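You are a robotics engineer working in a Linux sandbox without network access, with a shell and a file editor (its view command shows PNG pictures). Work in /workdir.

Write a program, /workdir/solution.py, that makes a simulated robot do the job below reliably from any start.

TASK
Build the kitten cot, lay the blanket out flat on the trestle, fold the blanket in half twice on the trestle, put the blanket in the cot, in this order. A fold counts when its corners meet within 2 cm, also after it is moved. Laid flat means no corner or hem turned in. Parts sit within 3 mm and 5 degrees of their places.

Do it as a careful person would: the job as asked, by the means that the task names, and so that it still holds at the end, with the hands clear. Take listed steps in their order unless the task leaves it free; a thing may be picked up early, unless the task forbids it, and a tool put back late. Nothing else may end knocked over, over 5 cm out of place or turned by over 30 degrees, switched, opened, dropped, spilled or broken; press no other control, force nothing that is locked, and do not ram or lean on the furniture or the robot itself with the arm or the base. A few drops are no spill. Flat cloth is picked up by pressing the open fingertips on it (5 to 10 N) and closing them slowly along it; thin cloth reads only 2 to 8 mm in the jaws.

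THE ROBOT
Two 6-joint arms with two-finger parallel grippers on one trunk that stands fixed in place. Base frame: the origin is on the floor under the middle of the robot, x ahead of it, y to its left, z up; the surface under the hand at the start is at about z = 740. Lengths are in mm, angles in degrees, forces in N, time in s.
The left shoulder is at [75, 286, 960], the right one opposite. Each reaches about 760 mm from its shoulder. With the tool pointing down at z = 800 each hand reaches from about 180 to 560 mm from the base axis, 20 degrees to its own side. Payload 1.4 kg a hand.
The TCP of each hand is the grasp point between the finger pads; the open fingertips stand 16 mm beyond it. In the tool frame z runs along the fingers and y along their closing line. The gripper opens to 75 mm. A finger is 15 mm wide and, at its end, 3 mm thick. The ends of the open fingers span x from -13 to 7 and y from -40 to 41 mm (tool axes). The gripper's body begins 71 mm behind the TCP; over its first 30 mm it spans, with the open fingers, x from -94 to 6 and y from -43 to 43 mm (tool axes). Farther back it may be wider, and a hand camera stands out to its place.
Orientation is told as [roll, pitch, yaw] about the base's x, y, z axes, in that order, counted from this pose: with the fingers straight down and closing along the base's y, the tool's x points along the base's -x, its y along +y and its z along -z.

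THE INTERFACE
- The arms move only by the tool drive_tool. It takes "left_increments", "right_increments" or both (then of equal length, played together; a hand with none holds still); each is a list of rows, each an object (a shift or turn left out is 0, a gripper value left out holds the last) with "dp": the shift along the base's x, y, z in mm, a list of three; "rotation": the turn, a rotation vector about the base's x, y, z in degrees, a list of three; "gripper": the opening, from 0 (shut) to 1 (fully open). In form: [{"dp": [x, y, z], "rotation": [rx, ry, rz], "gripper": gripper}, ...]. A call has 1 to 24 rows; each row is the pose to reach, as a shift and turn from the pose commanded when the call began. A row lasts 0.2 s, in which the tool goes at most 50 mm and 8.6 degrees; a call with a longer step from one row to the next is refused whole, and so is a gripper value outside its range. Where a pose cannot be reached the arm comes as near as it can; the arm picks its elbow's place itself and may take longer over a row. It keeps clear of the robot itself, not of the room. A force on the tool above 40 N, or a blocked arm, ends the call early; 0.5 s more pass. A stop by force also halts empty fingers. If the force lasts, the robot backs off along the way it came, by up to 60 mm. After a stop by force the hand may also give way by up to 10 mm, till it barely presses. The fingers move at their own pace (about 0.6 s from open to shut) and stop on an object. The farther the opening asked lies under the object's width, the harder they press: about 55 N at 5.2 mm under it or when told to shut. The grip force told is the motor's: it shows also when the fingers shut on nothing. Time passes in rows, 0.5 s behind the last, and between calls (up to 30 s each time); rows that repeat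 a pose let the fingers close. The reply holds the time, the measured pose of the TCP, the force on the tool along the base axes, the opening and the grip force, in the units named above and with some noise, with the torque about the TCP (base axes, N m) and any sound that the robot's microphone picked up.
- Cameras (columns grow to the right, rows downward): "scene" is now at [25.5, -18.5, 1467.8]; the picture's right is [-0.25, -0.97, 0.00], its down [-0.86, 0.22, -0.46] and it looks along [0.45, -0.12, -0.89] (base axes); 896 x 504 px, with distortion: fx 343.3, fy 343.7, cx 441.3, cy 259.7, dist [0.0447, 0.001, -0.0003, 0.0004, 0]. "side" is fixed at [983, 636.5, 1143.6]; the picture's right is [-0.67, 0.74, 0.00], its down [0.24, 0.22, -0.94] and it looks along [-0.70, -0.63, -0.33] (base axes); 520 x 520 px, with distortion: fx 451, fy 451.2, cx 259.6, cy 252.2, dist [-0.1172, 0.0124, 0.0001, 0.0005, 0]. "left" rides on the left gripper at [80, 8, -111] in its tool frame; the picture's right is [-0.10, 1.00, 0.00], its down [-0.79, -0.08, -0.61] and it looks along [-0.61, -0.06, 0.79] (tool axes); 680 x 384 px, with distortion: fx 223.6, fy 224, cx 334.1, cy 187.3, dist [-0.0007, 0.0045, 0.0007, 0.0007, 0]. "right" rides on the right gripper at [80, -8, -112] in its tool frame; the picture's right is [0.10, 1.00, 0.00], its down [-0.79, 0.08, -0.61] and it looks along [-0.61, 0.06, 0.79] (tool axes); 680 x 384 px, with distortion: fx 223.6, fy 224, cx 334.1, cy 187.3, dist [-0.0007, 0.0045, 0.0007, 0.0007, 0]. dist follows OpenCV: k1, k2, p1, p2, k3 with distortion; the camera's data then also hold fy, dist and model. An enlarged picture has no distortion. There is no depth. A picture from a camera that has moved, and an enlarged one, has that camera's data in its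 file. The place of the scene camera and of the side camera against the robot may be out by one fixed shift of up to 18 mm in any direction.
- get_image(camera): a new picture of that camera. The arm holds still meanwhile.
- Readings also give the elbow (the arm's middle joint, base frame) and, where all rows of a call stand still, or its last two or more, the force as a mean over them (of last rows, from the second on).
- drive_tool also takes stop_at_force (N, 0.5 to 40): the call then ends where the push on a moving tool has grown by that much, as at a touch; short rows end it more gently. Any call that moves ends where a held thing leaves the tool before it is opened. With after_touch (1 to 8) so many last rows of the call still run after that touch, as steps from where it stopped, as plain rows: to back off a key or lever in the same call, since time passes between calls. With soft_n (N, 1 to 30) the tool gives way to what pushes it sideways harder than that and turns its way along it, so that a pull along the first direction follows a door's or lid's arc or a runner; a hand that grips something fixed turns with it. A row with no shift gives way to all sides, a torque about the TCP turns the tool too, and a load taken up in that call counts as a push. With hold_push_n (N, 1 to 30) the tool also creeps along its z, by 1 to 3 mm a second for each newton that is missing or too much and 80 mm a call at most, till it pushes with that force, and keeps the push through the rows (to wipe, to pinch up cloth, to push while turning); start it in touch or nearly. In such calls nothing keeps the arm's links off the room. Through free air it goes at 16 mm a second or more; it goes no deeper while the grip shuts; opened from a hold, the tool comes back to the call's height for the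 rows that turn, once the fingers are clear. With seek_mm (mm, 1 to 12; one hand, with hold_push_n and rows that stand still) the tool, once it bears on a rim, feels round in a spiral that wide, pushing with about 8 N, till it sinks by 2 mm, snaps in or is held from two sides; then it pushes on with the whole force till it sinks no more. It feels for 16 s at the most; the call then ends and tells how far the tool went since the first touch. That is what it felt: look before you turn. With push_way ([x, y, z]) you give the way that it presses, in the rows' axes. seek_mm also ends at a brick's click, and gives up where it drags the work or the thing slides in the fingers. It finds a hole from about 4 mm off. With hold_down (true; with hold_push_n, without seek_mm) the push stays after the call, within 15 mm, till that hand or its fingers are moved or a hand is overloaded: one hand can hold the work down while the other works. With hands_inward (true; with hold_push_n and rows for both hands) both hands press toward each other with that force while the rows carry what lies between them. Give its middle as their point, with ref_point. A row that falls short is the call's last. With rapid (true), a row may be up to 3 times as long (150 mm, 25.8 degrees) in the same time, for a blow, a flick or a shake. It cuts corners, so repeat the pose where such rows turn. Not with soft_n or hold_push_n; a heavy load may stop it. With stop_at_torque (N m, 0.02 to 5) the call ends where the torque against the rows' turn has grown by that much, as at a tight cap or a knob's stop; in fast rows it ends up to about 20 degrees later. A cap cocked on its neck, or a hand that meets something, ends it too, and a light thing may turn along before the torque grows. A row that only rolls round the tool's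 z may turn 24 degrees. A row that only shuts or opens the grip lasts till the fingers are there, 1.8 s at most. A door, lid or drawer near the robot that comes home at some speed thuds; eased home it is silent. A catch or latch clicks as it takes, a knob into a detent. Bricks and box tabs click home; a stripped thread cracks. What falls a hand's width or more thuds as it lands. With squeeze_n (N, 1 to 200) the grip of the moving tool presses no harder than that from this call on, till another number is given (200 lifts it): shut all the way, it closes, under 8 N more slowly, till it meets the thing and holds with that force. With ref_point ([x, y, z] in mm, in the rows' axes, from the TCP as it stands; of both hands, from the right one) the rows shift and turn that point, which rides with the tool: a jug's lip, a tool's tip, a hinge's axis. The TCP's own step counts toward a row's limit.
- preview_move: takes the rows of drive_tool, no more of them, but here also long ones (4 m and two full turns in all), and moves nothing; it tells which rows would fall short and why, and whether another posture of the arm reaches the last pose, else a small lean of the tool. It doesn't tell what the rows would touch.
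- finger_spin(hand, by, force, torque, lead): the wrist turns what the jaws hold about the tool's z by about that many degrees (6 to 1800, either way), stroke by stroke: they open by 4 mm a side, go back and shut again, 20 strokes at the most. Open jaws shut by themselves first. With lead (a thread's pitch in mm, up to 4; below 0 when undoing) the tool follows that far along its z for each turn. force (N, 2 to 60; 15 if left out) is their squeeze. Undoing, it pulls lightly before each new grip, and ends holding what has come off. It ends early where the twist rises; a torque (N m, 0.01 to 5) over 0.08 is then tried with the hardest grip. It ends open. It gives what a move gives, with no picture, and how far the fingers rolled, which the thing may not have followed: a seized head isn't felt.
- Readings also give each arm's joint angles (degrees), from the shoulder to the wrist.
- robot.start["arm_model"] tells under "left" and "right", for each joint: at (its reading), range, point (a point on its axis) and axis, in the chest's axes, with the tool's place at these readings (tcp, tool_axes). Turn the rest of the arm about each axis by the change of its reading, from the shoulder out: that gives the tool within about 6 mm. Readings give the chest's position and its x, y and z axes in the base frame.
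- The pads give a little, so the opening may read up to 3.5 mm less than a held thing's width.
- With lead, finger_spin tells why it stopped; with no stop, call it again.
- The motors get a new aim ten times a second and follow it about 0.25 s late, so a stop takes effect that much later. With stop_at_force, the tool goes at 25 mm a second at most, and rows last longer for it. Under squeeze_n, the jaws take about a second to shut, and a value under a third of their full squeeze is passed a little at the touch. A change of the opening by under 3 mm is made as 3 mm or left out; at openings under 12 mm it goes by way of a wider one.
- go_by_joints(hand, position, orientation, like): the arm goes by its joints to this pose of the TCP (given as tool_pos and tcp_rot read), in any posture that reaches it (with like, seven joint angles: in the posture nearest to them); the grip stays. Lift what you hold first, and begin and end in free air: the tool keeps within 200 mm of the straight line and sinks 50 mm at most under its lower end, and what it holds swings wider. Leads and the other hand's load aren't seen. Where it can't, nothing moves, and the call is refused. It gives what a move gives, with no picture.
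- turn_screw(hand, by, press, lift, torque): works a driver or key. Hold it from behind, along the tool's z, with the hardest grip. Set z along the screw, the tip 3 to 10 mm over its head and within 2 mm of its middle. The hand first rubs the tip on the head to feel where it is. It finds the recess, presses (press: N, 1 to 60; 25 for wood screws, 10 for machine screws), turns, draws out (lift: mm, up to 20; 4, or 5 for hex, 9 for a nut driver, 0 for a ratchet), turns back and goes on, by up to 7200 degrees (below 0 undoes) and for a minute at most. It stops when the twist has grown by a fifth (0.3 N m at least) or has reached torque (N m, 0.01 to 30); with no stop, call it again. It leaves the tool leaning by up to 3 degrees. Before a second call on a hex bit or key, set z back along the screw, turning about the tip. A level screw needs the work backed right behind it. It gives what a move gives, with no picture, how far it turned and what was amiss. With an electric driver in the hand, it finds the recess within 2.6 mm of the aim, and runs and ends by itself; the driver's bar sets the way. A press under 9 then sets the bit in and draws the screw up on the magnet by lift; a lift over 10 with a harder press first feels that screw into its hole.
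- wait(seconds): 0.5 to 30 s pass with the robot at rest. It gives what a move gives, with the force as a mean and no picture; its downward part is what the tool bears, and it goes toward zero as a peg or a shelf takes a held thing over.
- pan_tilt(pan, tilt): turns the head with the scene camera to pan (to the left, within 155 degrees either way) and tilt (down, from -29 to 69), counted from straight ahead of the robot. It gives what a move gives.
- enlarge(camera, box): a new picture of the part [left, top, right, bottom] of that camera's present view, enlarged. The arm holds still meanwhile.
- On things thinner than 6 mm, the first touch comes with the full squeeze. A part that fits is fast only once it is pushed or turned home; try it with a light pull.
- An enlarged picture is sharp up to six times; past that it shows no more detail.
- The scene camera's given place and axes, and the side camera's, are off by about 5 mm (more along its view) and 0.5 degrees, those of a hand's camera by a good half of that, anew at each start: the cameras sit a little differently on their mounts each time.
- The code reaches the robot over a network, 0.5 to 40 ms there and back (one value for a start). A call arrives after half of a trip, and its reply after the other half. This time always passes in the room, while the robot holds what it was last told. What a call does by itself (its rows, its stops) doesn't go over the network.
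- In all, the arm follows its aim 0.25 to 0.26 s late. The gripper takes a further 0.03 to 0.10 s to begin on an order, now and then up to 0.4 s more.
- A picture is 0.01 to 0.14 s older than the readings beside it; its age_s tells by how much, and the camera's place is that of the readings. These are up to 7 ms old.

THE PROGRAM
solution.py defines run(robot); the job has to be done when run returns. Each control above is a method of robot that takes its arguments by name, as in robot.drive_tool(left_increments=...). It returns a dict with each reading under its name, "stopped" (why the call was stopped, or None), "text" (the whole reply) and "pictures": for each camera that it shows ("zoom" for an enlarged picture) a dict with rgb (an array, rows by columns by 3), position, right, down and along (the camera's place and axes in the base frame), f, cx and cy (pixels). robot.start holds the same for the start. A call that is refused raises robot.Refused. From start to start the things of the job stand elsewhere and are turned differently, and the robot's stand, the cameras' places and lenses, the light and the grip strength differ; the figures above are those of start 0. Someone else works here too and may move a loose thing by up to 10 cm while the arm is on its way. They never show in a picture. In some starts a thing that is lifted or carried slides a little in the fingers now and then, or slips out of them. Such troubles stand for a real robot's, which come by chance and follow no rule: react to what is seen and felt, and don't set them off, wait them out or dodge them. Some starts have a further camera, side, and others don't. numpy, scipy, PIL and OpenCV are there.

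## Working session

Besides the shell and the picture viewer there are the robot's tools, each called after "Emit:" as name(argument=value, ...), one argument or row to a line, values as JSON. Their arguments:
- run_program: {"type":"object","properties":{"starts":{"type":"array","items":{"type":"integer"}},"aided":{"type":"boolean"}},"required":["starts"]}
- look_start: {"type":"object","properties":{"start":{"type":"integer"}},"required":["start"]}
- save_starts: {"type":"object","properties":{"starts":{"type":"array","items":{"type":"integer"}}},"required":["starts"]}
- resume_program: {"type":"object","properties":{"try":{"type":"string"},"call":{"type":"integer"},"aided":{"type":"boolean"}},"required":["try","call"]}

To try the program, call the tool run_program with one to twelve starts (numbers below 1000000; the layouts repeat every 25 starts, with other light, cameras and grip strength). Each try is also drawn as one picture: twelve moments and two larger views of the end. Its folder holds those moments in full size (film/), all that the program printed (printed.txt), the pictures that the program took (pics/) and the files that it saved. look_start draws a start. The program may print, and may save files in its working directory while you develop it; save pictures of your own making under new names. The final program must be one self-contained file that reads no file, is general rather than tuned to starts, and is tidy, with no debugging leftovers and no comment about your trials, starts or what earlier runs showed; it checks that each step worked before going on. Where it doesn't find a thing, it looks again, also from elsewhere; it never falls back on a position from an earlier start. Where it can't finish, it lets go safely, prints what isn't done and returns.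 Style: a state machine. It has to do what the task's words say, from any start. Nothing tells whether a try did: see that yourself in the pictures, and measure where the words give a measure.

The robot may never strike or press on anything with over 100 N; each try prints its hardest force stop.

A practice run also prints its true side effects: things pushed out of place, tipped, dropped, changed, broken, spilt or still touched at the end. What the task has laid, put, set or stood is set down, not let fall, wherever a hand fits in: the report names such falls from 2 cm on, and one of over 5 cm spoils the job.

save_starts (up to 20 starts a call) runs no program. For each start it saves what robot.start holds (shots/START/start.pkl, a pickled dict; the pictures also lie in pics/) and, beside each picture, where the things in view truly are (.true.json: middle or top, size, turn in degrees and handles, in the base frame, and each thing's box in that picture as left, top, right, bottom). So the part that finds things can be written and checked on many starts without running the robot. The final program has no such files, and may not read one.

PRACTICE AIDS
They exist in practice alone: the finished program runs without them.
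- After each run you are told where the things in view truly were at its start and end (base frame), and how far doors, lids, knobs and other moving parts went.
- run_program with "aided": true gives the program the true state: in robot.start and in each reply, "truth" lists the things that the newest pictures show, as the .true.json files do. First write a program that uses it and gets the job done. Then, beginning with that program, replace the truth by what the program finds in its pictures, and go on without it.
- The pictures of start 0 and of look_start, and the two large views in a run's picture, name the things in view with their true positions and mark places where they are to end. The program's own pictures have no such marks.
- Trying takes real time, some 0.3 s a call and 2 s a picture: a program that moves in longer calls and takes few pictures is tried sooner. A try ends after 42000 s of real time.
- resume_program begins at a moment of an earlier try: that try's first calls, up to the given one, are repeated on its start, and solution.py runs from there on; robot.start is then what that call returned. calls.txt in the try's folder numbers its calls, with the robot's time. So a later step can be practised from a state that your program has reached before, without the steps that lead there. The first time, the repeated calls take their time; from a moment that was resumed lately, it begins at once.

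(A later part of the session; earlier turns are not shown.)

```bash
cd /workdir; cat src/g_build.py
```

```text
# ---------------------------------------------------------------- building the cot

ENTRY = POST_TOP - COT_FLOOR
FEET = block((-138, 138), (-SLOT_Y, SLOT_Y), [0])
FOOT_ENDS = block((-BOARD_HALF, BOARD_HALF), [0], [0])
FOOT_MARKS = block((-134, -80, 80, 134), [0], (0, 40))
JAWS, STAND_OFF = 34.0, shift(-70 * EZ)


def plate_grasps(xs, zs, tilts):
    """Tool poses that close on the faces of an upright plate, in the plate's frame."""
    x, z, tilt, flip = np.array(list(itertools.product(xs, zs, tilts, (0, 180))), float).T
    return frame(about(1, np.radians(tilt)) @ DOWN @ about(2, np.radians(flip)), np.c_[x, 0 * x, z])


RIBS, RIB_GRASPS = 28.0, RACK_SLOT["footboard"] @ plate_grasps([0], [6], range(-50, 51, 10)) @ shift(-TIP)


def on_board(name, points):
    flat = points.reshape(-1, 3)[:, ::2]
    hulls = [cv2.convexHull(part[:, ::2].astype(np.float32))[:, 0] for part in BOARDS[name]]
    return np.any([within(hull, flat) for hull in hulls], 0).reshape(points.shape[:-1])


def board_points(name, step):
    points = block(np.linspace(-130, 130, round(260 / step) + 1), [0], np.arange(4, 150, step))
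    return points[on_board(name, points)]


def board_grasps(name):
    """The grasps that have the pads on a board and keep its edge off the palm."""
    grasps = plate_grasps(range(-120, 121, 15), range(22, 135, 9), range(-96, 97, 12))
    pads = apply(grasps, [(6, 0, 17), (-6, 0, 17), (6, 0, -8), (-14, 0, -8)])
    grasps = grasps[(on_board(name, pads) & ((norm(pads - PAW) > 22) | (name != "headboard"))).all(1)]
    x, _, z = np.moveaxis((board_points(name, 7) - grasps[:, None, :3, 3]) @ grasps[:, :3, :3], -1, 0)
    return grasps[(z > np.where((x > -112) & (x < 22), -42, -85)).all(1)]


def strain(rig, hand, poses, boxes, opening=JAWS, margin=2.0):
    """How near tool poses are to the arm's limits and to obstacles; infinite where they can't be taken."""
    joints, slack = rig.solve(hand, poses)
    costs, fits = np.full(slack.shape, np.inf), slack > 3
    room = clearance(arm_balls(hand, joints[fits], opening), boxes) - margin
    costs[fits] = np.where(room > 0, (np.maximum(14 - slack[fits], 0) / 6) ** 2 + (np.maximum(10 - room, 0) / 8) ** 2, np.inf)
    return costs


def insecurity(name, grasps, ups=EZ):
    """How far off centre grasps are, and how little a board may slide down in them."""
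    above = apply(grasps, [6 * EZ]) + np.c_[[16, 24, 32, 40]] * np.reshape(ups, (-1, 1, 3))
    spare = on_board(name, above - 6 * EX) & on_board(name, above + 6 * EX)
    return (grasps[:, 0, 3] / 110) ** 2 + 0.3 * (~spare).sum(1) ** 2


def grasp_costs(rig, hand, name, place, grasps, lift, boxes):
    """The cost of taking a board from a place, or setting it down there, with each grasp."""
    poses = np.array([place @ grasps, shift(lift * EZ) @ place @ grasps, place @ grasps @ STAND_OFF])
    costs = np.full(len(grasps), np.inf)
    fits = (solve_arm(hand, poses)[1] > 3).all(0)
    costs[fits] = strain(rig, hand, poses[:, fits], boxes).max(0) + insecurity(name, grasps[fits])
    return costs


def astray(poses, place, marks=FEET):
    """How far any of a thing's marks is from where it would be in a place."""
    return norm(apply(poses, marks) - apply(place, marks)).max(-1)


def drags(rng, count, longest):
    """Random pulls on the cot's rails: where each takes hold, and the cot's poses as it slides."""
    holds = np.c_[rng.choice([-141.5, 141.5], count), np.clip(rng.uniform(-200, 200, count), -130, 130), np.full(count, 50)]
    pulls = about(2, rng.uniform(0, 2 * np.pi, count))[..., 0] * longest / 4 * np.sqrt(rng.random((count, 1)))
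    angles = np.cross(holds, pulls)[:, 2] / 195 ** 2
    step = frame(about(2, angles / 2)) @ frame(about(2, angles / 2), pulls)
    return holds, np.stack([np.linalg.matrix_power(step, k) for k in range(5)], 1)


def nudge(leaflet, table):
    """Where along its foot the leaflet is pushed to set it back a little and square it up, and its pose then."""
    far, gyration = 35.0, 225.0
    at = np.clip(-leaflet[:3, 0] @ table[:3, 0] * gyration ** 2 / far, -170, 170)
    return at, leaflet @ frame(about(2, at * far / gyration ** 2), (0, 80 + far, 0)) @ shift(-80 * EY)


def tilted(end, push, low, high, sway=(0, 0)):
    """A board's pose from its seat: pushed toward one end; that end and the other so high over the posts and so far aside."""
    slopes = np.degrees(end * np.array([0, high - low, sway[0] - sway[1]]) / BOARD_HALF / 2)
    return frame(turn(slopes), (end * push, np.mean(sway), ENTRY + (low + high) / 2))


def crowding(first, second):
    """How much two hands on one board are in each other's way."""
    balls = hand_balls(JAWS)
    return (np.maximum(40 - between(*((apply(grips, balls[:, :3]), balls[:, 3]) for grips in (first, second))), 0) / 12) ** 2


def draw_lots(rng, costs, count):
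    weights = np.exp(costs.min() - costs)
    return rng.choice(len(costs), count, p=weights / weights.sum())


class Builder:
    """Takes the boards from the rack, passes them from hand to hand and slides them into the cot's posts."""

    def __init__(self, rig, scene):
        self.rig, self.scene, self.rng = rig, scene, np.random.default_rng(0)
        self.grasps = {name: board_grasps(name) for name in BOARDS}
        self.holder = self.grip = None
        self.placed = False

    def approach(self, hand, pose, opening=JAWS):
        self.rig.travel({hand: pose @ STAND_OFF}, self.scene.boxes(), {hand: opening})

    def take(self, hand, pose, thickness=9.5):
        """Moves the open fingers over a board, a rail or ribs and closes them; tells whether they hold it."""
        rig = self.rig
        rig.move({hand: pose @ STAND_OFF}, bias=rig.sag([hand]), rows=2, more=True)
        rig.move({hand: pose}, pace=0.5)
        rig.settle([hand], 2.5, 2)
        rig.stay([hand], {hand: 0})
        trace("took", hand, rig.gap(hand), (inverse(pose) @ rig.pose(hand))[:3, 3])
        if abs(rig.gap(hand) - thickness) < 5.5:
            return True
        self.release(hand)
        return False

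    def release(self, hand):
        rig = self.rig
        rig.move({hand: rig.pose(hand)}, bias=unbiased([hand]), more=True)
        rig.stay([hand], {hand: max(JAWS, rig.gap(hand) + 18)}, more=True)
        rig.load[hand] = ()
        rig.move({hand: rig.goal[hand] @ STAND_OFF})

    def free_for_cot(self, poses, margin):
        """Which poses have the cot on the trestle and clear of the other things."""
        scene = self.scene
        around = scene.boxes("cot", "table", *scene.seated)
        rim = np.concatenate([COT_RIM] + [apply(SEATS[name], part[::2]) for name in scene.seated for part in BOARDS[name]])
        return (scene.on_table(apply(poses, FEET), margin + 4).all(-1)
                & (around.distance(apply(poses, rim)).min(-1) > min(around.distance(apply(scene.cot, rim)).min(), margin)))

    def steer_cot(self, goal, tolerance):
        """Slides the cot to a pose in as many pulls as it takes; a pull turns it by about a degree in 5 mm at most."""
        def way_left(cot):
            far, turned = norm(cot[:2, 3] - goal[:2, 3]), 5 * abs(wrap(heading(cot[:3, 0]) - heading(goal[:3, 0])))
            return max(far, turned) + 0.3 * min(far, turned)

        for pulls in range(7):
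            trace("astray", astray(self.scene.cot, goal))
            if astray(self.scene.cot, goal) < tolerance + 3 * pulls:
                return
            self.drag_cot(lambda cot: way_left(cot) / 20, 8000, min(1.3 * way_left(self.scene.cot), 260))
        raise Trouble("the cot does not go where it is to be")

    def drag_cot(self, cost_of, count, longest=100):
        """Slides the cot by a rail to the pose of least cost that one pull can bring it to."""
        rig, scene = self.rig, self.scene
        holds, slides = drags(self.rng, count, longest)
        fits = self.free_for_cot(scene.cot @ slides[:, 1:], 8).all(1) & (BODY.distance(apply(scene.cot, holds)) > 75)
        holds, slides, best = holds[fits], slides[fits], (np.inf, None, None)
        costs = np.array([cost_of(end) for end in scene.cot @ slides[:, -1]])
        for i, hand in itertools.product(np.argsort(costs)[:600], set(HANDS) - {self.holder}):
            if costs[i] >= best[0]:
                break
            grasps = frame(turn(EZ, 90), holds[i]) @ plate_grasps([0], [0], range(-60, 61, 10))
            poses = scene.cot @ slides[i][:, None] @ grasps
            digging = poses[0, :, :3, 2] @ unit(poses[-1, 0, :3, 3] - poses[0, 0, :3, 3])
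            strains = (strain(rig, hand, poses[0], scene.boxes("blanket"), margin=0)
                       + strain(rig, hand, np.r_[poses, poses @ STAND_OFF], scene.boxes("cot", "blanket", *scene.seated)).max(0)
                       + (1 + grasps[:, 2, 2]) + 20 * np.maximum(digging, 0) ** 2)
            if costs[i] + 0.3 * strains.min() < best[0]:
                best = costs[i] + 0.3 * strains.min(), hand, poses[:, np.argmin(strains)]
        cost, hand, poses = best
        if not np.isfinite(cost):
            raise Trouble("the cot can't be brought within reach")
        goal = poses[-1] @ inverse(poses[0]) @ scene.cot
        trace("drag", hand, cost, poses[0, :3, 3], poses[0, :3, 2], "to", goal[:3, 3], heading(goal[:3, 0]))
        scene.make_way(hand, poses)
        self.approach(hand, poses[0])
        before = scene.cot
        scene.find_cot()
        if apart(before, scene.cot)[0] < 5 and self.take(hand, poses[0]):
            rig.move({hand: poses[1:]}, pace=0.25)
            rig.settle([hand], 4, 3)
            self.release(hand)
        scene.find_cot()

    def slide_rack(self, goals):
        """Slides the empty rack, by a pair of its ribs, to the first of some poses that is within reach."""
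        rig, scene = self.rig, self.scene
        for goal, hand in itertools.product(goals, HANDS):
            poses = np.array([scene.rack, goal])[:, None] @ RIB_GRASPS
            strains = strain(rig, hand, np.r_[poses, poses @ STAND_OFF], scene.boxes("rack", "blanket", *BOARDS), 50).max(0) + RIB_GRASPS[:, 2, 2]
            if strains.min() < 2:
                trace("slide rack", hand, goal[:3, 3], heading(goal[:3, 0]))
                scene.make_way(hand, poses[:, np.argmin(strains)])
                self.approach(hand, poses[0, np.argmin(strains)], RIBS + 20)
                if self.take(hand, poses[0, np.argmin(strains)], RIBS):
                    rig.move({hand: poses[1, np.argmin(strains)]}, pace=0.4)
                    scene.rack = goal
                    self.release(hand)
                return scene.find_empty_rack()
        raise Trouble("the rack is out of reach")

    def nudge_leaflet(self):
        """Pushes the leaflet back by its foot, if a hand reaches it."""
        rig, scene = self.rig, self.scene
        at, goal = nudge(scene.leaflet, scene.table)
        points = [*apply(scene.leaflet, [(at, -25, 100), (at, -15, 32)]), *apply(goal, [(at, 10, 32), (at, -40, 100)])]
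        stations, boxes = [Station(point, 0, care=(0, 0.2, 0.2), margin=2, give=0) for point in points], scene.boxes("leaflet", "blanket")
        _, paths, _ = min((plan_paths(rig, {hand: stations}, boxes) for hand in HANDS), key=lambda plan: plan[0])
        for hand, path in paths.items():
            trace("nudge", hand, at, scene.leaflet[:3, 3], goal[:3, 3], heading(goal[:3, 0]))
            scene.make_way(hand, path)
            rig.travel({hand: path[0]}, scene.boxes(), {hand: 0}, more=True)
            rig.move({hand: path[1]})
            rig.settle([hand], 4, 1)
            scene.leaflet = goal
            rig.move({hand: path[2]}, pace=0.15, more=True)
            rig.move({hand: path[3]})
            scene.rest(which=2)
            rig.look()
            scene.find_leaflet()

    def seat_costs(self, name, hand, cot, grasps):
        boxes = self.scene.boxes("cot", name, *self.scene.seated) + Boxes((cot, part) for part in COT_BOXES)
        return grasp_costs(self.rig, hand, name, cot @ SEATS[name], grasps, ENTRY + 14, boxes)

    def bring_within_reach(self, name):
        def reach(cot):
            cramped = max(54 - BODY.distance(apply(cot @ SEATS[name], FOOT_MARKS + 90 * EZ)).min(), 0) / 8
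            return cramped + min(np.sort(self.seat_costs(name, hand, cot, self.grasps[name]))[3] for hand in HANDS)

        scene = self.scene
        for allowed in (1.8, 2.6, 3.0, 3.5, 4.5):
            trace("reach", reach(scene.cot))
            if reach(scene.cot) < allowed:
                return
            self.drag_cot(lambda cot: reach(cot) + astray(cot, scene.cot) / 200,
                          300 if np.isfinite(reach(scene.cot)) else 1500)
        raise Trouble("the posts stay out of reach")

    def meeting_costs(self, name, places, grips):
        """How awkward it is for both hands to hold a board in each of these poses."""
        scene, eye = self.scene, self.rig.view.eye
        solved = {hand: self.rig.solve(hand, places @ [grip, grip @ STAND_OFF]) for hand, grip in grips.items()}
        slack = np.min([slack for _, slack in solved.values()], (0, 1))
        fits = np.flatnonzero(slack > 6)[:1500]
        costs, places = np.full(len(places), np.inf), places[fits]
        balls = [arm_balls(hand, solved[hand][0][0, fits], JAWS) for hand in HANDS]
        points, boxes = apply(places, board_points(name, 45)), scene.boxes()
        backed = [arm_balls(hand, solved[hand][0][1, fits], JAWS) for hand in reversed(HANDS)]
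        room = np.min([between(*balls), *map(between, balls, backed), boxes.distance(points).min(1)]
                      + [clearance(b, boxes) for b in balls + backed], 0)
        behind = eye + (points - eye) * (eye[2] - TABLE_Z) / (eye[2] - points[..., 2:])
        seen = ((np.minimum(*(sight(eye, behind, b) for b in balls)) > 5) & (behind[..., 0] > 220)
                & scene.on_table(behind) & (scene.boxes("table", "cot", "blanket").distance(behind) > 20))
        facing = np.abs((places[:, :3, 1] * unit(places[:, :3, 3] - eye)).sum(1))
        costs[fits] = ((np.maximum(40 - room, 0) / 12) ** 2 + (np.maximum(22 - slack[fits], 0) / 8) ** 2
                       + 3 * (1 - seen.mean(1)) + 4 * np.maximum(0.45 - facing, 0) + 1 - places[:, 2, 2]
                       + 0.5 * (1 - places[:, :3, 0] @ scene.cot[:3, 0])
                       + 0.5 * sum(insecurity(name, grip[fits], places[:, 2, :3]) for grip in grips.values()))
        return costs

    def meeting(self, name, hand, grips, costs):
        """The best way to pass a board on: its cost, the giver's grip, the board's pose and the taker's grip."""
        cot, rng, count, grasps = self.scene.cot, self.rng, 40000, self.grasps[name]
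        ends = self.seat_costs(name, OTHER[hand], cot, grasps)
        if ends.min() > max(4.5, self.seat_costs(name, hand, cot, grasps).min()):
            wanted = self.meeting(name, OTHER[hand], grasps, 3 * insecurity(name, grasps))[1]
            ends = 8 + (norm(apply(grasps, HAND_MARKS) - apply(wanted, HAND_MARKS)).max(1) / 30) ** 2
        i, j = np.unique([draw_lots(rng, costs / 5, 20000), draw_lots(rng, ends / 5, 20000)], axis=1)
        costs = costs[i] + ends[j]
        pairs = draw_lots(rng, costs + crowding(grips[i], grasps[j]), count)
        draws = rng.uniform((240, -250, 860, -35, -35, -180), (460, 250, 1020, 35, 35, 180), (count, 6))
        for spread in (1.0, 0.6, 0.3, 0.0):
            places = frame(Rotation.from_euler("xyz", draws[:, 3:], True).as_matrix(), draws[:, :3])
            totals = costs[pairs] + self.meeting_costs(name, places, {hand: grips[i[pairs]], OTHER[hand]: grasps[j[pairs]]})
            best = np.repeat(np.argsort(totals)[:40], 25)
            pairs, draws = pairs[best], draws[best] + spread * rng.normal(0, (30, 30, 20, 8, 8, 10), (len(best), 6))
        return totals[best[0]], grips[i[pairs[0]]], places[best[0]], grasps[j[pairs[0]]]

    def hold(self, name, hand, grip):
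        self.holder, self.grip = hand, grip
        points = apply(inverse(grip), board_points(name, 28))
        self.rig.load[hand] = np.c_[points, np.full(len(points), 8)]

    def watch(self, name, lookout=None):
        """Measures how the board sits in the hand."""
        rig, hand = self.rig, self.holder
        if rig.gap(hand) < 4:
            raise Trouble("the %s slipped out" % name)
        guess = rig.pose(hand) @ inverse(self.grip)
        pose = self.scene.see_board(name, guess, ((0.5, 6, 0.5), (10, 1.5, 10)), lookout)
        if pose is not None:
            grip = inverse(pose) @ rig.pose(hand)
            if ((pose - guess) @ self.grip)[2, 3] < 10 and abs(grip[1, 3]) < 11:
                self.hold(name, hand, grip)

    def fetch(self, name):
        rig, scene, grasps, options = self.rig, self.scene, self.grasps[name], []
        place = scene.boards[name]
        lift = 50 if place[2, 3] < TABLE_Z + 18 else TABLE_Z + POST_TOP + 20 - place[2, 3]
        for hand in HANDS:
            costs = grasp_costs(rig, hand, name, place, grasps, lift, scene.boxes(name))
            if np.isfinite(costs).any():
                direct = costs + self.seat_costs(name, hand, scene.cot, grasps)
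                cost, grip, _, _ = self.meeting(name, hand, grasps, costs)
                options += [(direct.min(), hand, grasps[np.argmin(direct)]), (cost + 1, hand, grip)]
        cost, hand, grip = min(options, key=lambda option: option[0], default=(np.inf, None, None))
        if not np.isfinite(cost):
            raise Trouble("the %s is out of reach" % name)
        trace("fetch", name, hand, cost, grip[:3, 3], grip[:3, 2])
        scene.make_way(hand, [place @ grip])
        self.approach(hand, place @ grip)
        seen = scene.see_board(name, place, ((1, 0.3, 3), (10, 10, 1)))
        if (seen is not None and apart(seen, place)[0] > 12) or not self.take(hand, place @ grip):
            raise Trouble("the %s is not where it was" % name)
        del scene.boards[name]
        self.placed = False
        self.hold(name, hand, inverse(place) @ rig.pose(hand))
        rig.move({hand: shift(lift * EZ) @ rig.goal[hand]}, pace=0.25, bias={hand: rig.bias[hand] + rig.lean(hand, 2 * EZ)})
        self.watch(name)

    def can_insert(self, name):
        return self.seat_costs(name, self.holder, self.scene.cot, self.grip[None])[0] < 7

    def pass_on(self, name):
        rig, scene, giver, taker = self.rig, self.scene, self.holder, OTHER[self.holder]
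        cost, _, place, grip = self.meeting(name, giver, self.grip[None], np.zeros(1))
        if cost > 25:
            raise Trouble("the hands can't meet")
        trace("meeting", cost, place[:3, 3], place[:3, 0], place[:3, 2], grip[:3, 3], grip[:3, 2])
        scene.make_way(giver, [place @ self.grip])
        rig.travel({giver: place @ self.grip}, scene.boxes())
        self.watch(name)
        rig.move({giver: place @ self.grip}, bias=rig.sag([giver]))
        self.approach(taker, place @ grip)
        self.watch(name)
        place = rig.pose(giver) @ inverse(self.grip)
        if not self.take(taker, place @ grip):
            raise Trouble("the other hand missed the %s" % name)
        self.hold(name, taker, self.grip @ inverse(rig.pose(giver)) @ rig.pose(taker))
        self.release(giver)
        scene.rest([giver], 2)

    def feet(self, name):
        """How far the two ends of the held board's foot are from their places, in the cot's axes."""
        pose = inverse(self.scene.cot @ SEATS[name]) @ self.rig.pose(self.holder) @ inverse(self.grip)
        return apply(pose, FOOT_ENDS) - FOOT_ENDS

    def post_lookout(self, name):
        """Puts the free hand where its camera sees the foot of the held board and both posts."""
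        rig, scene, hand = self.rig, self.scene, OTHER[self.holder]
        seat, view = scene.cot @ SEATS[name], rig.hand_views[hand]
        marks = apply(seat, FOOT_MARKS * (1, 1, 2) + ENTRY * EZ)
        fingers = hand_balls(75.0)[len(HAND_BALLS):]
        open_view = (~shade(view, (fingers[:, :3], fingers[:, 3]), 4)).view(np.uint8)
        joints = self.rng.uniform((-45, -10, 25, -70, -70, -100), (45, 85, 140, 75, 70, 100), (60000, 6))
        joints[:, 0] += heading(seat[:3, 3] - ARM_BASE[hand])
        tools = tool_pose(hand, joints)
        eyes = apply(tools, [view.eye])
        ways = unit(apply(inverse(seat), eyes[:, 0]) - ENTRY * EZ)
        pixels = view.pixels((marks - tools[:, None, :3, 3]) @ tools[:, :3, :3])
        costs = (norm(eyes[:, 0] - seat[:3, 3]) / 250 + 12 * np.maximum(0.65 - np.abs(ways[:, 1]), 0) ** 2
                 + 10 * (ways[:, 2] - 0.38) ** 2 + 20 * (tools[:, 2, 3] < TABLE_Z + 90)
                 + 20 * ~view.shows(pixels, 60).all(1) + 12 * (1 - sample(open_view, pixels).mean(1))
                 + 2 * (norm(eyes[:, 0] - apply(rig.goal[hand], view.eye)) < 70))
        fits = np.argsort(costs)[:800]
        joints, eyes, costs = joints[fits], eyes[fits], costs[fits]
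        own = arm_balls(hand, joints)
        room, seen = clearance(own, scene.boxes()), sight(eyes, marks, own)
        for height in (0, ENTRY + 25):
            posture = solve_arm(self.holder, seat @ shift(height * EZ) @ self.grip)[0]
            room = np.minimum(room, between(own, arm_balls(self.holder, posture, JAWS, rig.load[self.holder])) - 25)
            seen = np.minimum(seen, sight(eyes, marks, arm_balls(self.holder, posture, 9)))
        costs += (np.maximum(50 - room, 0) / 12) ** 2 + 6 * (seen < 6).mean(1)
        trace("lookout", costs.min(), apply(inverse(seat), eyes[np.argmin(costs), 0]), room[np.argmin(costs)], seen[np.argmin(costs)].min())
        rig.travel({hand: tool_pose(hand, joints[np.argmin(costs)])}, scene.boxes(), {hand: 75})

    def bring(self, name, poses, **options):
        """Moves the held board through poses that are given from its seat."""
        self.rig.move({self.holder: self.scene.cot @ SEATS[name] @ poses @ self.grip}, **options)

    def line_up(self, name, end, push, low, high):
        """Brings the board to a pose over the slots as exactly as the soft joints allow."""
        rig, hand, pose = self.rig, self.holder, tilted(end, push, low, high)
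        self.bring(name, pose, pace=0.3)
        self.watch(name, OTHER[hand])
        for _ in range(4):
            self.bring(name, pose, bias=rig.sag([hand], 0.7))
            trace("feet", self.feet(name).ravel())
            if (np.abs(self.feet(name) + FOOT_ENDS - apply(pose, FOOT_ENDS)) < (2.5, 1.7, 4)).all():
                break

    def slide_in(self, name):
        """Sets first one end of the board into its slot, then the other, and lowers it; tells whether it is down."""
        rig, hand, aim = self.rig, self.holder, 0.0
        wiggle = np.c_[np.linspace(0, 1, 12), 4.5 * np.sin(np.arange(1, 13) * np.pi / 2)]
        for attempt in range(8):
            if attempt > 1:
                self.scene.find_cot()
            back, aside = self.rng.uniform((3, -3), (9, 3)) if attempt > 2 else (4.5, 0)
            self.watch(name, OTHER[hand])
            feet = self.feet(name)
            inside = feet[:, 2] < ENTRY - 10
            trace("state", feet.ravel(), board=name)
            if (np.abs(feet[inside, :2]) > (11, 6)).any():
                self.bring(name, tilted(1, 0, 20, 20), pace=0.3)
            elif feet[:, 2].max() < 8:
                return True
            elif inside.all():
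                for height in (feet[:, 2].min() - 12, 4, -2, -4):
                    if self.feet(name)[:, 2].max() > 4:
                        self.bring(name, shift(max(height, -4) * EZ), pace=0.15, bias=rig.sag([hand], 0.5))
            elif inside.any():
                end = 1 if inside[1] else -1
                self.line_up(name, end, 1, -24, 8)
                self.bring(name, [tilted(end, 4, -26, 4 - 32 * share, (0, aside + sway)) for share, sway in wiggle], rows=14)
            else:
                end = 1 if self.grip[0, 3] > 20 else -1
                aim = np.clip(aim - 0.7 * feet[(end + 1) // 2, 1] + aside, -4, 4) * (attempt > 0)
                self.line_up(name, end, -back, 8, 40)
                self.bring(name, [tilted(end, back * (share - 1), 4 - 28 * share, 36 - 26 * share, (aim + sway, aim + sway))
                                  for share, sway in wiggle], rows=14)
        return False

    def insert(self, name):
        rig, scene, hand = self.rig, self.scene, self.holder
        scene.make_way(hand, [scene.cot @ SEATS[name] @ self.grip])
        rig.travel({hand: scene.cot @ SEATS[name] @ tilted(1, 0, 40, 40) @ self.grip}, scene.boxes())
        scene.find_cot()
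        rig.stay([hand], bias=rig.sag([hand]), more=True)
        self.post_lookout(name)
        if not self.slide_in(name):
            raise Trouble("the %s does not go into the posts" % name)
        self.holder, self.placed, scene.boards[name] = None, True, scene.cot @ SEATS[name]
        scene.rest([OTHER[hand]], 2)
        self.release(hand)

    def check_seat(self, name):
        scene = self.scene
        scene.step_aside(HANDS, apply(scene.boards[name], board_points(name, 45)))
        scene.find_cot()
        seat = scene.cot @ SEATS[name]
        pose = scene.see_board(name, seat, ((0.5, 5, 0.3), (2, 0.7, 10)))
        if pose is None:
            raise Trouble("the %s is not in its posts" % name)
        scene.boards[name] = pose
        trace("seat", *apart(pose, seat), board=name)
        if np.less(apart(pose, seat), (12, 3.5)).all():
            scene.seated.append(name)
            scene.boards[name], self.placed = seat, False

    def back_off(self):
        """Frees the hands that hold no board, and lifts a held board clear of the posts."""
        rig = self.rig
        if self.holder and rig.gap(self.holder) < 4:
            self.holder = None
        for hand in sorted(HANDS, key=lambda hand: hand == self.holder):
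            with contextlib.suppress(Trouble):
                if hand == self.holder:
                    low = apply(rig.pose(hand), rig.load[hand][:, :3])[:, 2].min()
                    rig.move({hand: shift(max(TABLE_Z + POST_TOP + 30 - low, 0) * EZ) @ rig.pose(hand)}, {hand: 0}, pace=0.3)
                elif rig.gap(hand) < JAWS + 5:
                    self.release(hand)

    def put_back(self, name):
        """Stands the held board in the rack again."""
        rig, hand = self.rig, self.holder
        poses = self.scene.rack @ RACK_SLOT[name] @ frame(about(2, np.array([0, np.pi]))) @ self.grip
        pose = poses[np.argmax(rig.solve(hand, poses)[1])]
        with contextlib.suppress(Trouble):
            self.scene.make_way(hand, [pose])
            rig.travel({hand: shift(50 * EZ) @ pose}, self.scene.boxes())
            rig.settle([hand])
            rig.move({hand: pose}, pace=0.2)
        self.release(hand)
```

```bash
cd /workdir; cat src/e_survey.py
```

```text
# ---------------------------------------------------------------- finding the things

HAND_MARKS = np.array([(0, 38, 0), (0, -38, 0), (86, 0, -120)], float)
STANDING = ((0.01, 0.01, 5), (20, 20, 0.05))
RESTS = [np.array(q, float) for q in ((135, 35, 55, 80, 0, 0), (-15, 5, 80, 75, 0, 0), (100, -12, 95, 80, 0, 0))]


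def rest_pose(hand, which=0):
    return tool_pose(hand, RESTS[which] * (SIDE[hand], 1, 1, 1, 1, 1))


def colour_masks(picture):
    red, blue = tints(picture.rgb)
    light = cv2.GaussianBlur(picture.rgb[..., 1], (0, 0), 0.8)
    green = (red < -0.11) & (blue > -0.42) & (blue < -0.04)
    level = np.median(light[green]) if green.any() else 100.0
    return {"green": green, "lawn": (red < 0) & (blue < -0.45),
            "wood": (red > 0.13) & (red < 0.5) & (blue < -0.3),
            "cloth": (red > 0.17) & (blue > -0.14) & (red + blue > 0.17),
            "white": (np.abs(red - 0.02) < 0.11) & (blue > -0.26) & (light > min(1.05 * level, 150))}


def largest(mask, share=1.0):
    """The largest patch of a mask, with those that have a given share of its size."""
    labels = ndimage.label(mask)[0]
    sizes = np.bincount(labels.ravel(), mask.ravel())
    return (sizes >= max(share * sizes.max(), 1))[labels]


def opened(mask, size):
    return cv2.morphologyEx(mask.view(np.uint8), cv2.MORPH_OPEN, np.ones((size, size), np.uint8)).view(bool)


class Outline:
    """The blanket's silhouette, laid onto the trestle: points 2 mm apart, counter-clockwise."""

    def __init__(self, picture, on_table, needed=True, level=TABLE_Z + 4):
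        self.picture, self.points = picture, np.zeros((0, 3))
        mask = opened(colour_masks(picture)["cloth"], 3).view(np.uint8)
        mask = cv2.morphologyEx(mask, cv2.MORPH_CLOSE, np.ones((3, 3), np.uint8))
        rims = [picture.on_level(rim[:, 0], level) for rim in
                cv2.findContours(mask, cv2.RETR_EXTERNAL, cv2.CHAIN_APPROX_NONE)[0] if len(rim) > 60]
        rims = [rim for rim in rims if on_table(rim).mean() > 0.5 and abs(enclosed(rim)) > 8000]
        if rims:
            rim = max(rims, key=lambda rim: abs(enclosed(rim)))
            rim = ndimage.gaussian_filter1d(rim if enclosed(rim) > 0 else rim[::-1], 1.5, axis=0, mode="wrap")
            rim = np.r_[rim, rim[:1]]
            run = np.r_[0, np.cumsum(norm(np.diff(rim, axis=0)))]
            self.points = np.stack([np.interp(np.arange(0, run[-1] - 1, 2.0), run, c) for c in rim.T], 1)
            self.area = enclosed(self.points)
        elif needed:
            raise Unseen("the blanket is not in sight")

    def tips(self):
        """The points where the outline sticks out, the most corner-like first."""
        points, tips = self.points, []
        bend = turning(points, 12)
        for index in np.flatnonzero((bend == ndimage.maximum_filter1d(bend, 21, mode="wrap")) & (bend > 35)):
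            near = (index + np.arange(-4, 5)) % len(points)
            tips.append(Tip(points, near[np.argmax(turning(points, 4)[near])]))
        return sorted(tips, key=lambda tip: -tip.score)

    def hem(self, corner, goal):
        """For what share of 30 cm a hem can be followed from a corner toward a point, on the trestle or on other layers."""
        along, runs = unit(at_height(goal - corner, 0)), np.arange(30, 330, 5)
        red = np.log(cv2.GaussianBlur(self.picture.rgb[..., 0], (0, 0), 1.2) + 5)
        strip = sample(red, self.picture.pixels(corner + runs[:, None, None] * along + np.arange(-122, 123)[:, None] * np.cross(EZ, along)))
        steps = ndimage.maximum_filter1d(np.clip(np.abs(strip[:, 4:] - strip[:, :-4]) / 0.03 - 1, 0, 1), 7, 1)
        slants, bows = block(np.arange(-80, 81, 2), np.arange(-80, 81, 8), [0]).T[:2, :, None]
        return steps[np.arange(len(runs)), (120 + runs / 330 * (slants + bows * (1 - runs / 330))).astype(int)].mean(1).max()


class Tip:
    """A point of an outline, with the two edges that meet there and how much it looks like a true corner."""

    def __init__(self, points, index):
        self.index, self.point = index, points[index]
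        arms = [points[(index + way * np.arange(2, 16)) % len(points)] for way in (1, -1)]
        self.edges = unit([arm[-4:].mean(0) - arm[:4].mean(0) for arm in arms])
        self.inward = heading(self.edges.sum(0))
        self.angle = np.degrees(np.arccos(self.edges[0] @ self.edges[1]))
        self.bow = max(np.abs(np.cross(edge, arm - arm.mean(0))[:, 2]).max() for edge, arm in zip(self.edges, arms))
        self.score = np.exp(-((self.angle - 88) / 22) ** 2 - (self.bow / 1.5) ** 2)


def turning(points, span):
    """By how many degrees a closed line turns left over a span of points on either side."""
    before, after = points - np.roll(points, span, 0), np.roll(points, -span, 0) - points
    return np.degrees(np.arctan2(np.cross(before, after)[:, 2], (before * after).sum(1)))


def enclosed(points):
    return np.cross(points, np.roll(points, -1, 0))[:, 2].sum() / 2


class Scene:
    """Where the things of the job are, as far as they have been seen."""

    def __init__(self, rig):
        self.rig = rig
        self.table = self.table_size = self.cot = self.leaflet = self.rack = self.heap = None
        self.boards, self.seated, self.sightings = {}, [], {hand: [] for hand in HANDS}

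    def boxes(self, *left_out):
        items = [(pose, np.concatenate(BOARDS[name])) for name, pose in self.boards.items() if name not in left_out]
        if self.cot is not None and "cot" not in left_out:
            items += [(self.cot, part) for part in COT_BOXES]
        if self.heap is not None and "blanket" not in left_out:
            items.append(self.heap)
        if self.rack is not None and "rack" not in left_out:
            items.append((self.rack, RACK))
        if self.leaflet is not None and "leaflet" not in left_out:
            items.append((self.leaflet @ frame(turn(EX, -26.6)), block((-210, 210), (0, 110), (0, 297))))
        return BODY + Boxes(items + ([] if "table" in left_out else TABLE_TOP.items))

    def room(self, points, **moved):
        """How far points on the trestle are from the things that stand on it, some of which may be thought of as moved."""
        things = ((moved.get(name, getattr(self, name)), part) for name, part in (("cot", COT_RIM), ("rack", RACK), ("leaflet", LEAFLET[0])))
        return Boxes((pose, np.r_[part - 500 * EZ, part + 500 * EZ]) for pose, part in things if pose is not None).distance(points)

    def rest(self, hands=HANDS, which=0):
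        self.rig.travel({hand: rest_pose(hand, which) for hand in hands}, self.boxes())

    def step_aside(self, hands, points):
        """Moves arms as little as it takes for the head camera to see the points."""
        rig, goals = self.rig, {}
        for hand in hands:
            if sight(rig.view.eye, points, rig.balls(hand)).min() > 12:
                continue
            now = rig.posture(hand)
            joints = np.array([(SIDE[hand] * swing, *bends, 0, np.clip(now[5] + SIDE[hand] * swing - now[0], -100, 100))
                               for swing in range(-40, 146, 5)
                               for bends in ((-12, 110, 70), (10, 95, 65), (35, 60, 70), (60, 30, 60))], float)
            balls = arm_balls(hand, joints)
            costs = (np.abs(joints - now).max(1) + 6 * np.maximum(15 - sight(rig.view.eye, points, balls).min(1), 0)
                     + 1e3 * (np.minimum(clearance(balls, self.boxes()), between(balls, rig.balls(OTHER[hand]))) < 35))
            goals[hand] = tool_pose(hand, joints[np.argmin(costs)])
        if goals:
            rig.travel(goals, self.boxes())

    def make_way(self, hand, poses):
        """Takes the other arm out of the way of a hand that is to go to these poses."""
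        rig = self.rig
        balls = arm_balls(hand, solve_arm(hand, np.asarray(poses))[0], load=rig.load[hand])
        for which in (2, 0):
            if between(balls, rig.balls(OTHER[hand])).min() < 80:
                self.rest([OTHER[hand]], which)

    def close_up(self, subject, points, camera="scene"):
        """A close-up of the cot, the rack or a board, in which the robot and the other boards count as hidden."""
        rig = self.rig
        picture = rig.close_up(points, 8, camera)
        solids = [apply(pose, part * (1.02, 1.6, 1.03)) for name, pose in self.boards.items() if name != subject
                  for part in BOARDS[name]]
        for hand in HANDS:
            if subject == "cot" and len(rig.load[hand]):
                solids.append(apply(rig.pose(hand), rig.load[hand][:, None, :3] + block(*[(-8, 8)] * 3)).reshape(-1, 3))
            picture.hidden |= shade(picture, arm_balls(hand, rig.joints(hand), rig.gap(hand)), 3 if hand == camera else 9)
        picture.hidden |= fill(picture, solids + ([] if camera in HANDS else [BEAM + 3 * EX]))
        return picture

    def view_from(self, hand, name, pose):
        """Views of a board over the cot by a hand's camera, whose place is taken from the cot."""
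        solids = [apply(pose, part) for part in BOARDS[name]]
        picture = self.close_up(name, np.concatenate([apply(self.cot, COT_RIM), *solids]), hand)
        seen, support = fit_shape([(picture, wooden(picture), COT)], self.cot, (25, 8), (1, 6), solids, 1.0)
        trace("view", support, (inverse(self.cot) @ seen)[:3, 3], turn_vector((inverse(self.cot) @ seen)[:3, :3]))
        if support < 0.5:
            return []
        picture.pose = self.cot @ inverse(seen) @ picture.pose
        face = [part[part[:, 1] * apply(inverse(pose), picture.eye)[1] > 0] for part in BOARDS[name]]
        return [(picture, looks(picture), parts) for parts in (face, BOARDS[name])]

    def see_board(self, name, guess, loose, lookout=None):
        """The pose of a board near a guess, or None; a second view may come from the lookout hand."""
        picture = self.close_up(name, apply(guess, np.concatenate(BOARDS[name])))
        picture.hidden |= fill(picture, [apply(pose, solid) for pose, solid in ((self.rack, RACK), (self.leaflet, LEAFLET[0]))
                                         if pose is not None])
        views = [(picture, colourless(picture), BOARDS[name])] + (self.view_from(lookout, name, guess) if lookout else [])
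        sides = [apply(self.cot, part) for part in COT_BOXES[1:]]
        for picture, _, _ in views:
            picture.hidden |= fill(picture, [side for side in sides if apply(inverse(guess), side)[:, 2].max() > 0
                                             and guess[2, 3] < TABLE_Z + POST_TOP + 25])
        pose, support = fit_shape(views, guess, (24, 6), loose, swelling=1.0)
        trace("board", name, support, (inverse(guess) @ pose)[:3, 3], turn_vector((inverse(guess) @ pose)[:3, :3]), board=name, pose=inverse(self.cot) @ pose, show=(picture, BOARDS[name], pose))
        return pose if support > (0.7 if len(views) > 1 else 0.55) else None

    def balance_colours(self):
        """Scales the colours so that the robot's own grey beam has none."""
        view = self.rig.view
        pixels = view.pixels(block(np.linspace(60, 135, 12), np.linspace(-200, 200, 40), [900]))
        colour = np.median(sample(cv2.blur(view.rgb, (5, 5)), pixels[view.shows(pixels, 3)]), 0)
        if np.isfinite(colour).all():
            self.rig.gains = self.rig.gains * np.clip(colour[1] / colour, 0.8, 1.25)

    def find_table(self, view):
        top = largest(opened(colour_masks(view)["green"], 5), 0.06)
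        if top.sum() < 0.04 * top.size:
            return False
        rim = np.concatenate(cv2.findContours(top.view(np.uint8), cv2.RETR_EXTERNAL, cv2.CHAIN_APPROX_NONE)[0])
        centre, size, angle = cv2.minAreaRect(view.on_level(rim[:, 0], TABLE_Z)[:, :2].astype(np.float32))
        angle += 90 * (size[0] > size[1])
        angle += 180 * (toward(angle)[:2] @ centre < 0)
        self.table, self.table_size = frame(turn(EZ, angle), at_height(centre, TABLE_Z)), np.sort(size)
        return True

    def face_table(self):
        """Turns the head to the trestle, where it then stays."""
        rig = self.rig
        for pan in (None, 0, 50, -50):
            if pan is not None:
                rig.reading = rig.robot.pan_tilt(pan=pan, tilt=55)
            if self.find_table(rig.look()):
                ahead = unit(at_height(self.table[:3, 3], 0)) + self.table[:3, 0]
                rig.reading = rig.robot.pan_tilt(pan=float(heading(ahead)) - 4, tilt=55)
                if self.find_table(rig.look()):
                    return
        raise Unseen("the trestle is not in sight")

    def places(self, step, inset):
        x, y = self.table_size / 2 - inset
        return apply(self.table, block(np.arange(-x, x, step), np.arange(-y, y, step), [0]))

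    def evidence(self, colour, hidden=()):
        """+1 where the head camera shows a colour, -1 where it shows another, 0 where it can't tell."""
        view = self.rig.view
        masks = colour_masks(view)
        against = np.any([mask for name, mask in masks.items() if name not in (colour, "wood")], 0)
        unseen = fill(view, [BEAM, *hidden])
        for hand in HANDS:
            unseen |= shade(view, self.rig.balls(hand), 6)
            shoulder, elbow = arm_points(hand, self.rig.joints(hand))[0][:2]
            unseen |= shade(view, (np.linspace(shoulder, elbow, 8), np.full(8, 40)))
        return (masks[colour].astype(np.float32) - against) * ~unseen

    def find_cot(self):
        """Measures the cot where it was last seen, or else searches the trestle for it."""
        for guess in (self.cot, None):
            if guess is None:
                guess, _ = search_shape(self.rig.look(), COT, self.evidence("wood"), self.places(30, 120),
                                        np.arange(0, 180, 10))
                old = self.table[:3, 0] if self.cot is None else self.cot[:3, 1]
                guess = guess @ frame(turn(EZ, 180 * (guess[:3, 1] @ old < 0)))
            picture = self.close_up("cot", apply(guess, np.concatenate(COT)))
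            guess, support = fit_shape([(picture, wooden(picture), COT)], guess, (30, 10),
                                       (2, 20) if self.cot is None else STANDING)
            trace("cot", guess[:3, 3], heading(guess[:3, 0]), support)
            if support > 0.5:
                self.cot = guess
                self.boards.update({name: guess @ SEATS[name] for name in self.seated})
                return
        raise Unseen("the cot is not in sight")

    def level_camera(self):
        """Corrects the head camera so that the cot stands level on the trestle."""
        rig = self.rig
        change = shift(rig.view.eye) @ frame(turn(np.degrees(np.cross(self.cot[:3, 2], EZ)))) @ shift(-rig.view.eye)
        change = shift(0, 0, TABLE_Z - (change @ self.cot)[2, 3]) @ change
        rig.correction, rig.view.pose, self.cot = (change @ pose for pose in (rig.correction, rig.view.pose, self.cot))

    def find_leaflet(self):
        view = self.rig.view
        yaws = heading(self.table[:3, 0]) - 90 + np.arange(-48, 49, 8)
        pose, score = search_shape(view, LEAFLET, self.evidence("white"), self.places(25, 130), yaws)
        if score > 0.4:
            pose, support = fit_shape([(view, colourless(view), LEAFLET)], pose, (40, 12), STANDING)
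            trace("leaflet", pose[:3, 3], heading(pose[:3, 0]), score, support)
            self.leaflet = pose

    def find_rack(self, names):
        """Finds the rack by the boards that still stand in it."""
        parts = [apply(RACK_SLOT[name], part) for name in names for part in BOARDS[name]]
        hidden = [] if self.leaflet is None else [apply(self.leaflet, LEAFLET[0] * (1.04, 1.1, 1.03) + (0, -8, 0))]
        hidden += [apply(pose, part) for name, pose in self.boards.items() if name not in names for part in BOARDS[name]]
        view = self.rig.view
        evidence = self.evidence("white", hidden)
        evidence *= fill(view, [apply(self.table, block(*[(-s / 2 + 8, s / 2 - 8) for s in self.table_size], [0]))])
        places = self.places(14, 60)
        near = cv2.dilate(opened(evidence > 0, 2).view(np.uint8), np.ones((31, 31), np.uint8))
        places = places[sample(near, view.pixels(places + 50 * EZ)) > 0]
        if not len(places):
            return False
        pose, score = search_shape(view, parts, evidence, places, np.arange(0, 360, 6))
        picture = self.rig.close_up(apply(pose, np.concatenate(parts)), 8)
        pose, support = fit_shape([(picture, colourless(picture), parts)], pose, (14, 5), ((0.2, 0.2, 4), (15, 15, 1)))
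        trace("rack", pose[:3, 3], heading(pose[:3, 0]), score, support)
        if support > 0.55:
            self.rack = pose
            self.boards.update({name: pose @ RACK_SLOT[name] for name in names})
        return support > 0.55

    def seek_rack(self, names):
        for which in range(len(RESTS)):
            if which:
                self.rest(which=which)
                self.rig.look()
            if self.find_rack(names):
                return
        raise Unseen("the boards are not in sight")

    def find_empty_rack(self):
        """Measures the empty rack where it was last seen, or else searches around that place."""
        self.step_aside(HANDS, apply(self.rack, RACK))
        for guess in (self.rack, None):
            if guess is None:
                places = self.places(14, 40)
                guess, _ = search_shape(self.rig.look(), EMPTY_RACK, self.evidence("wood", [apply(self.cot, np.concatenate(COT))]),
                                        places[norm(places - self.rack[:3, 3]) < 260], heading(self.rack[:3, 0]) + np.arange(-80, 81, 10))
            picture = self.close_up("rack", apply(guess, RACK * (1.4, 1.6, 1)))
            guess, support = fit_shape([(picture, wooden(picture), EMPTY_RACK)], guess, (24, 8), STANDING)
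            trace("empty rack", guess[:3, 3], heading(guess[:3, 0]), support)
            if support > 0.45:
                self.rack = guess
                return
        raise Unseen("the rack is not in sight")

    def see_hand(self, hand, reach):
        """The pose of a hand as the head camera sees it, or None."""
        rig = self.rig
        pose = rig.pose(hand)
        parts, rest = gripper_shape(hand, rig.gap(hand))
        picture = rig.close_up(apply(pose, np.concatenate(parts)), 16)
        pose, support = fit_shape([(picture, dark_grey(picture), parts)], pose, (reach,), (3, 8),
                                  [apply(pose, part) for part in rest])
        pose, support = fit_shape([(picture, dark_grey(picture), parts)], pose, (reach / 2, 5), (3, 8),
                                  [apply(pose, part) for part in rest])
        trace("hand", hand, pose[:3, 3] - rig.pose(hand)[:3, 3], support)
        return pose if support > 0.65 else None

    def showing_postures(self, hand, count):
        """Varied postures over the work in which the head camera sees the fingers and the hand's camera."""
        rig, eye, rng = self.rig, self.rig.view.eye, np.random.default_rng(count)
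        spots = apply(self.table, rng.uniform((-330, -480, 60), (60, 420, 230), (40000, 3)))
        turns = Rotation.from_euler("xyz", rng.uniform(-1, 1, (len(spots), 3)) * (50, 60, 130), True).as_matrix()
        poses = frame(turns @ DOWN, spots)
        joints, slack = rig.solve(hand, poses)
        joints, poses = joints[slack > 12], poses[slack > 12]
        marks = apply(poses, HAND_MARKS)
        behind = eye + (marks - eye) * (eye[2] - TABLE_Z) / (eye[2] - marks[..., 2:])
        facing = np.einsum("nij,ni->nj", poses[:, :3, :3], unit(eye - poses[:, :3, 3]))
        centres, radii = arm_balls(hand, joints, fingers=False)
        joints = joints[self.on_table(behind, 40).all(1)
                        & ((behind[..., 0] > 240) | (np.abs(behind[..., 1]) > 620)).all(1)
                        & (facing[:, 2] > -0.75) & (np.abs(facing[:, 1]) < 0.75)
                        & (sight(eye, behind, (centres[:, :-2], radii[:-2])).min(1) > 22)
                        & (sight(eye, behind, rig.balls(OTHER[hand])).min(1) > 30)
                        & (clearance(arm_balls(hand, joints), self.boxes()) > 40)]
        spread = np.c_[joints[:, 3:] * (1, 1, 0.5), tool_pose(hand, joints)[:, :3, 3] / 3]
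        chosen = [np.argmin(norm(spread - spread.mean(0)))]
        while len(chosen) < count:
            nearest = np.min([norm(spread - spread[i]) for i in chosen], 0)
            chosen.append(np.argsort(nearest)[int(0.97 * len(nearest))])
        trace("postures", hand, len(joints))
        tour = [rig.joints(hand)]
        while chosen:
            tour.append(joints[chosen.pop(int(np.argmin(np.abs(joints[chosen] - tour[-1]).max(1))))])
        return tour[1:]

    def check_hand(self, hand, reach=14):
        """Adds a sighting of a hand, if there is one to be had, and refits its arm's calibration."""
        rig, seen = self.rig, self.see_hand(hand, reach)
        if seen is None:
            return
        marks = apply(seen, HAND_MARKS)
        self.sightings[hand].append((rig.told(hand), marks))
        told, marks = map(np.array, zip(*self.sightings[hand]))
        rays = unit(marks - rig.view.eye)

        def misses(values):
            error = apply(tool_pose(hand, Calibration(hand, values).joints(told)), HAND_MARKS) - marks - 3.0 * rays
            error -= 0.7 * rays * (error * rays).sum(-1, keepdims=True)
            return np.r_[np.ravel(error / (1 + (error / 3) ** 2) ** 0.25) / 1.5, values / Calibration.SPREAD]

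        fit = optimize.least_squares(misses, rig.calibration[hand].values, x_scale=Calibration.SPREAD)
        trace("calibration", hand, len(told), fit.x[:9], fit.cost)
        aim = rig.calibration[hand].told(rig.posture(hand))
        rig.calibration[hand] = Calibration(hand, fit.x)
        rig.goal[hand] = tool_pose(hand, rig.calibration[hand].joints(aim))

    def calibrate(self):
        """Shows each hand to the head camera in several postures."""
        rig = self.rig
        for hand in HANDS:
            for count in (7, 10):
                if len(self.sightings[hand]) < 5:
                    for posture in self.showing_postures(hand, count):
                        rig.travel({hand: tool_pose(hand, posture)}, self.boxes(), {hand: 75}, more=True)
                        rig.stay([hand])
                        self.check_hand(hand, 40 if len(self.sightings[hand]) < 3 else 20)
            if len(self.sightings[hand]) < 4:
                raise Trouble("the %s hand was not seen well enough" % hand)
            self.rest([hand], 2)

    def find_blanket(self):
        """The blanket's outline, from a close-up of where it was or else from a search of the trestle."""
        rig = self.rig
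        for search in (self.heap is None, True):
            if search:
                around = Outline(rig.look(), self.on_table).points
            else:
                around = apply(self.heap[0], self.heap[1] * (1, 1, 0))
            picture = rig.close_up(around, 14)
            outline = Outline(picture, self.on_table, search)
            if len(outline.points) and picture.shows(picture.pixels(outline.points), 3).all():
                break
        self.expect_blanket(outline.points)
        return outline

    def expect_blanket(self, points):
        centre, size, angle = cv2.minAreaRect(np.asarray(points)[:, :2].astype(np.float32))
        self.heap = (frame(turn(EZ, angle), at_height(centre, TABLE_Z)),
                     block(*[(-s / 2, s / 2) for s in size], (0, 75)))

    def on_table(self, points, inset=0.0):
        return (np.abs(apply(inverse(self.table), points)[..., :2]) < self.table_size / 2 - inset).all(-1)

    def survey(self):
        self.balance_colours()
        self.rest()
        self.face_table()
        self.find_cot()
        self.level_camera()
        self.find_table(self.rig.view)
        self.find_leaflet()
        self.find_blanket()
        self.seek_rack(list(BOARDS))
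        self.rest(which=2)
        self.calibrate()
```

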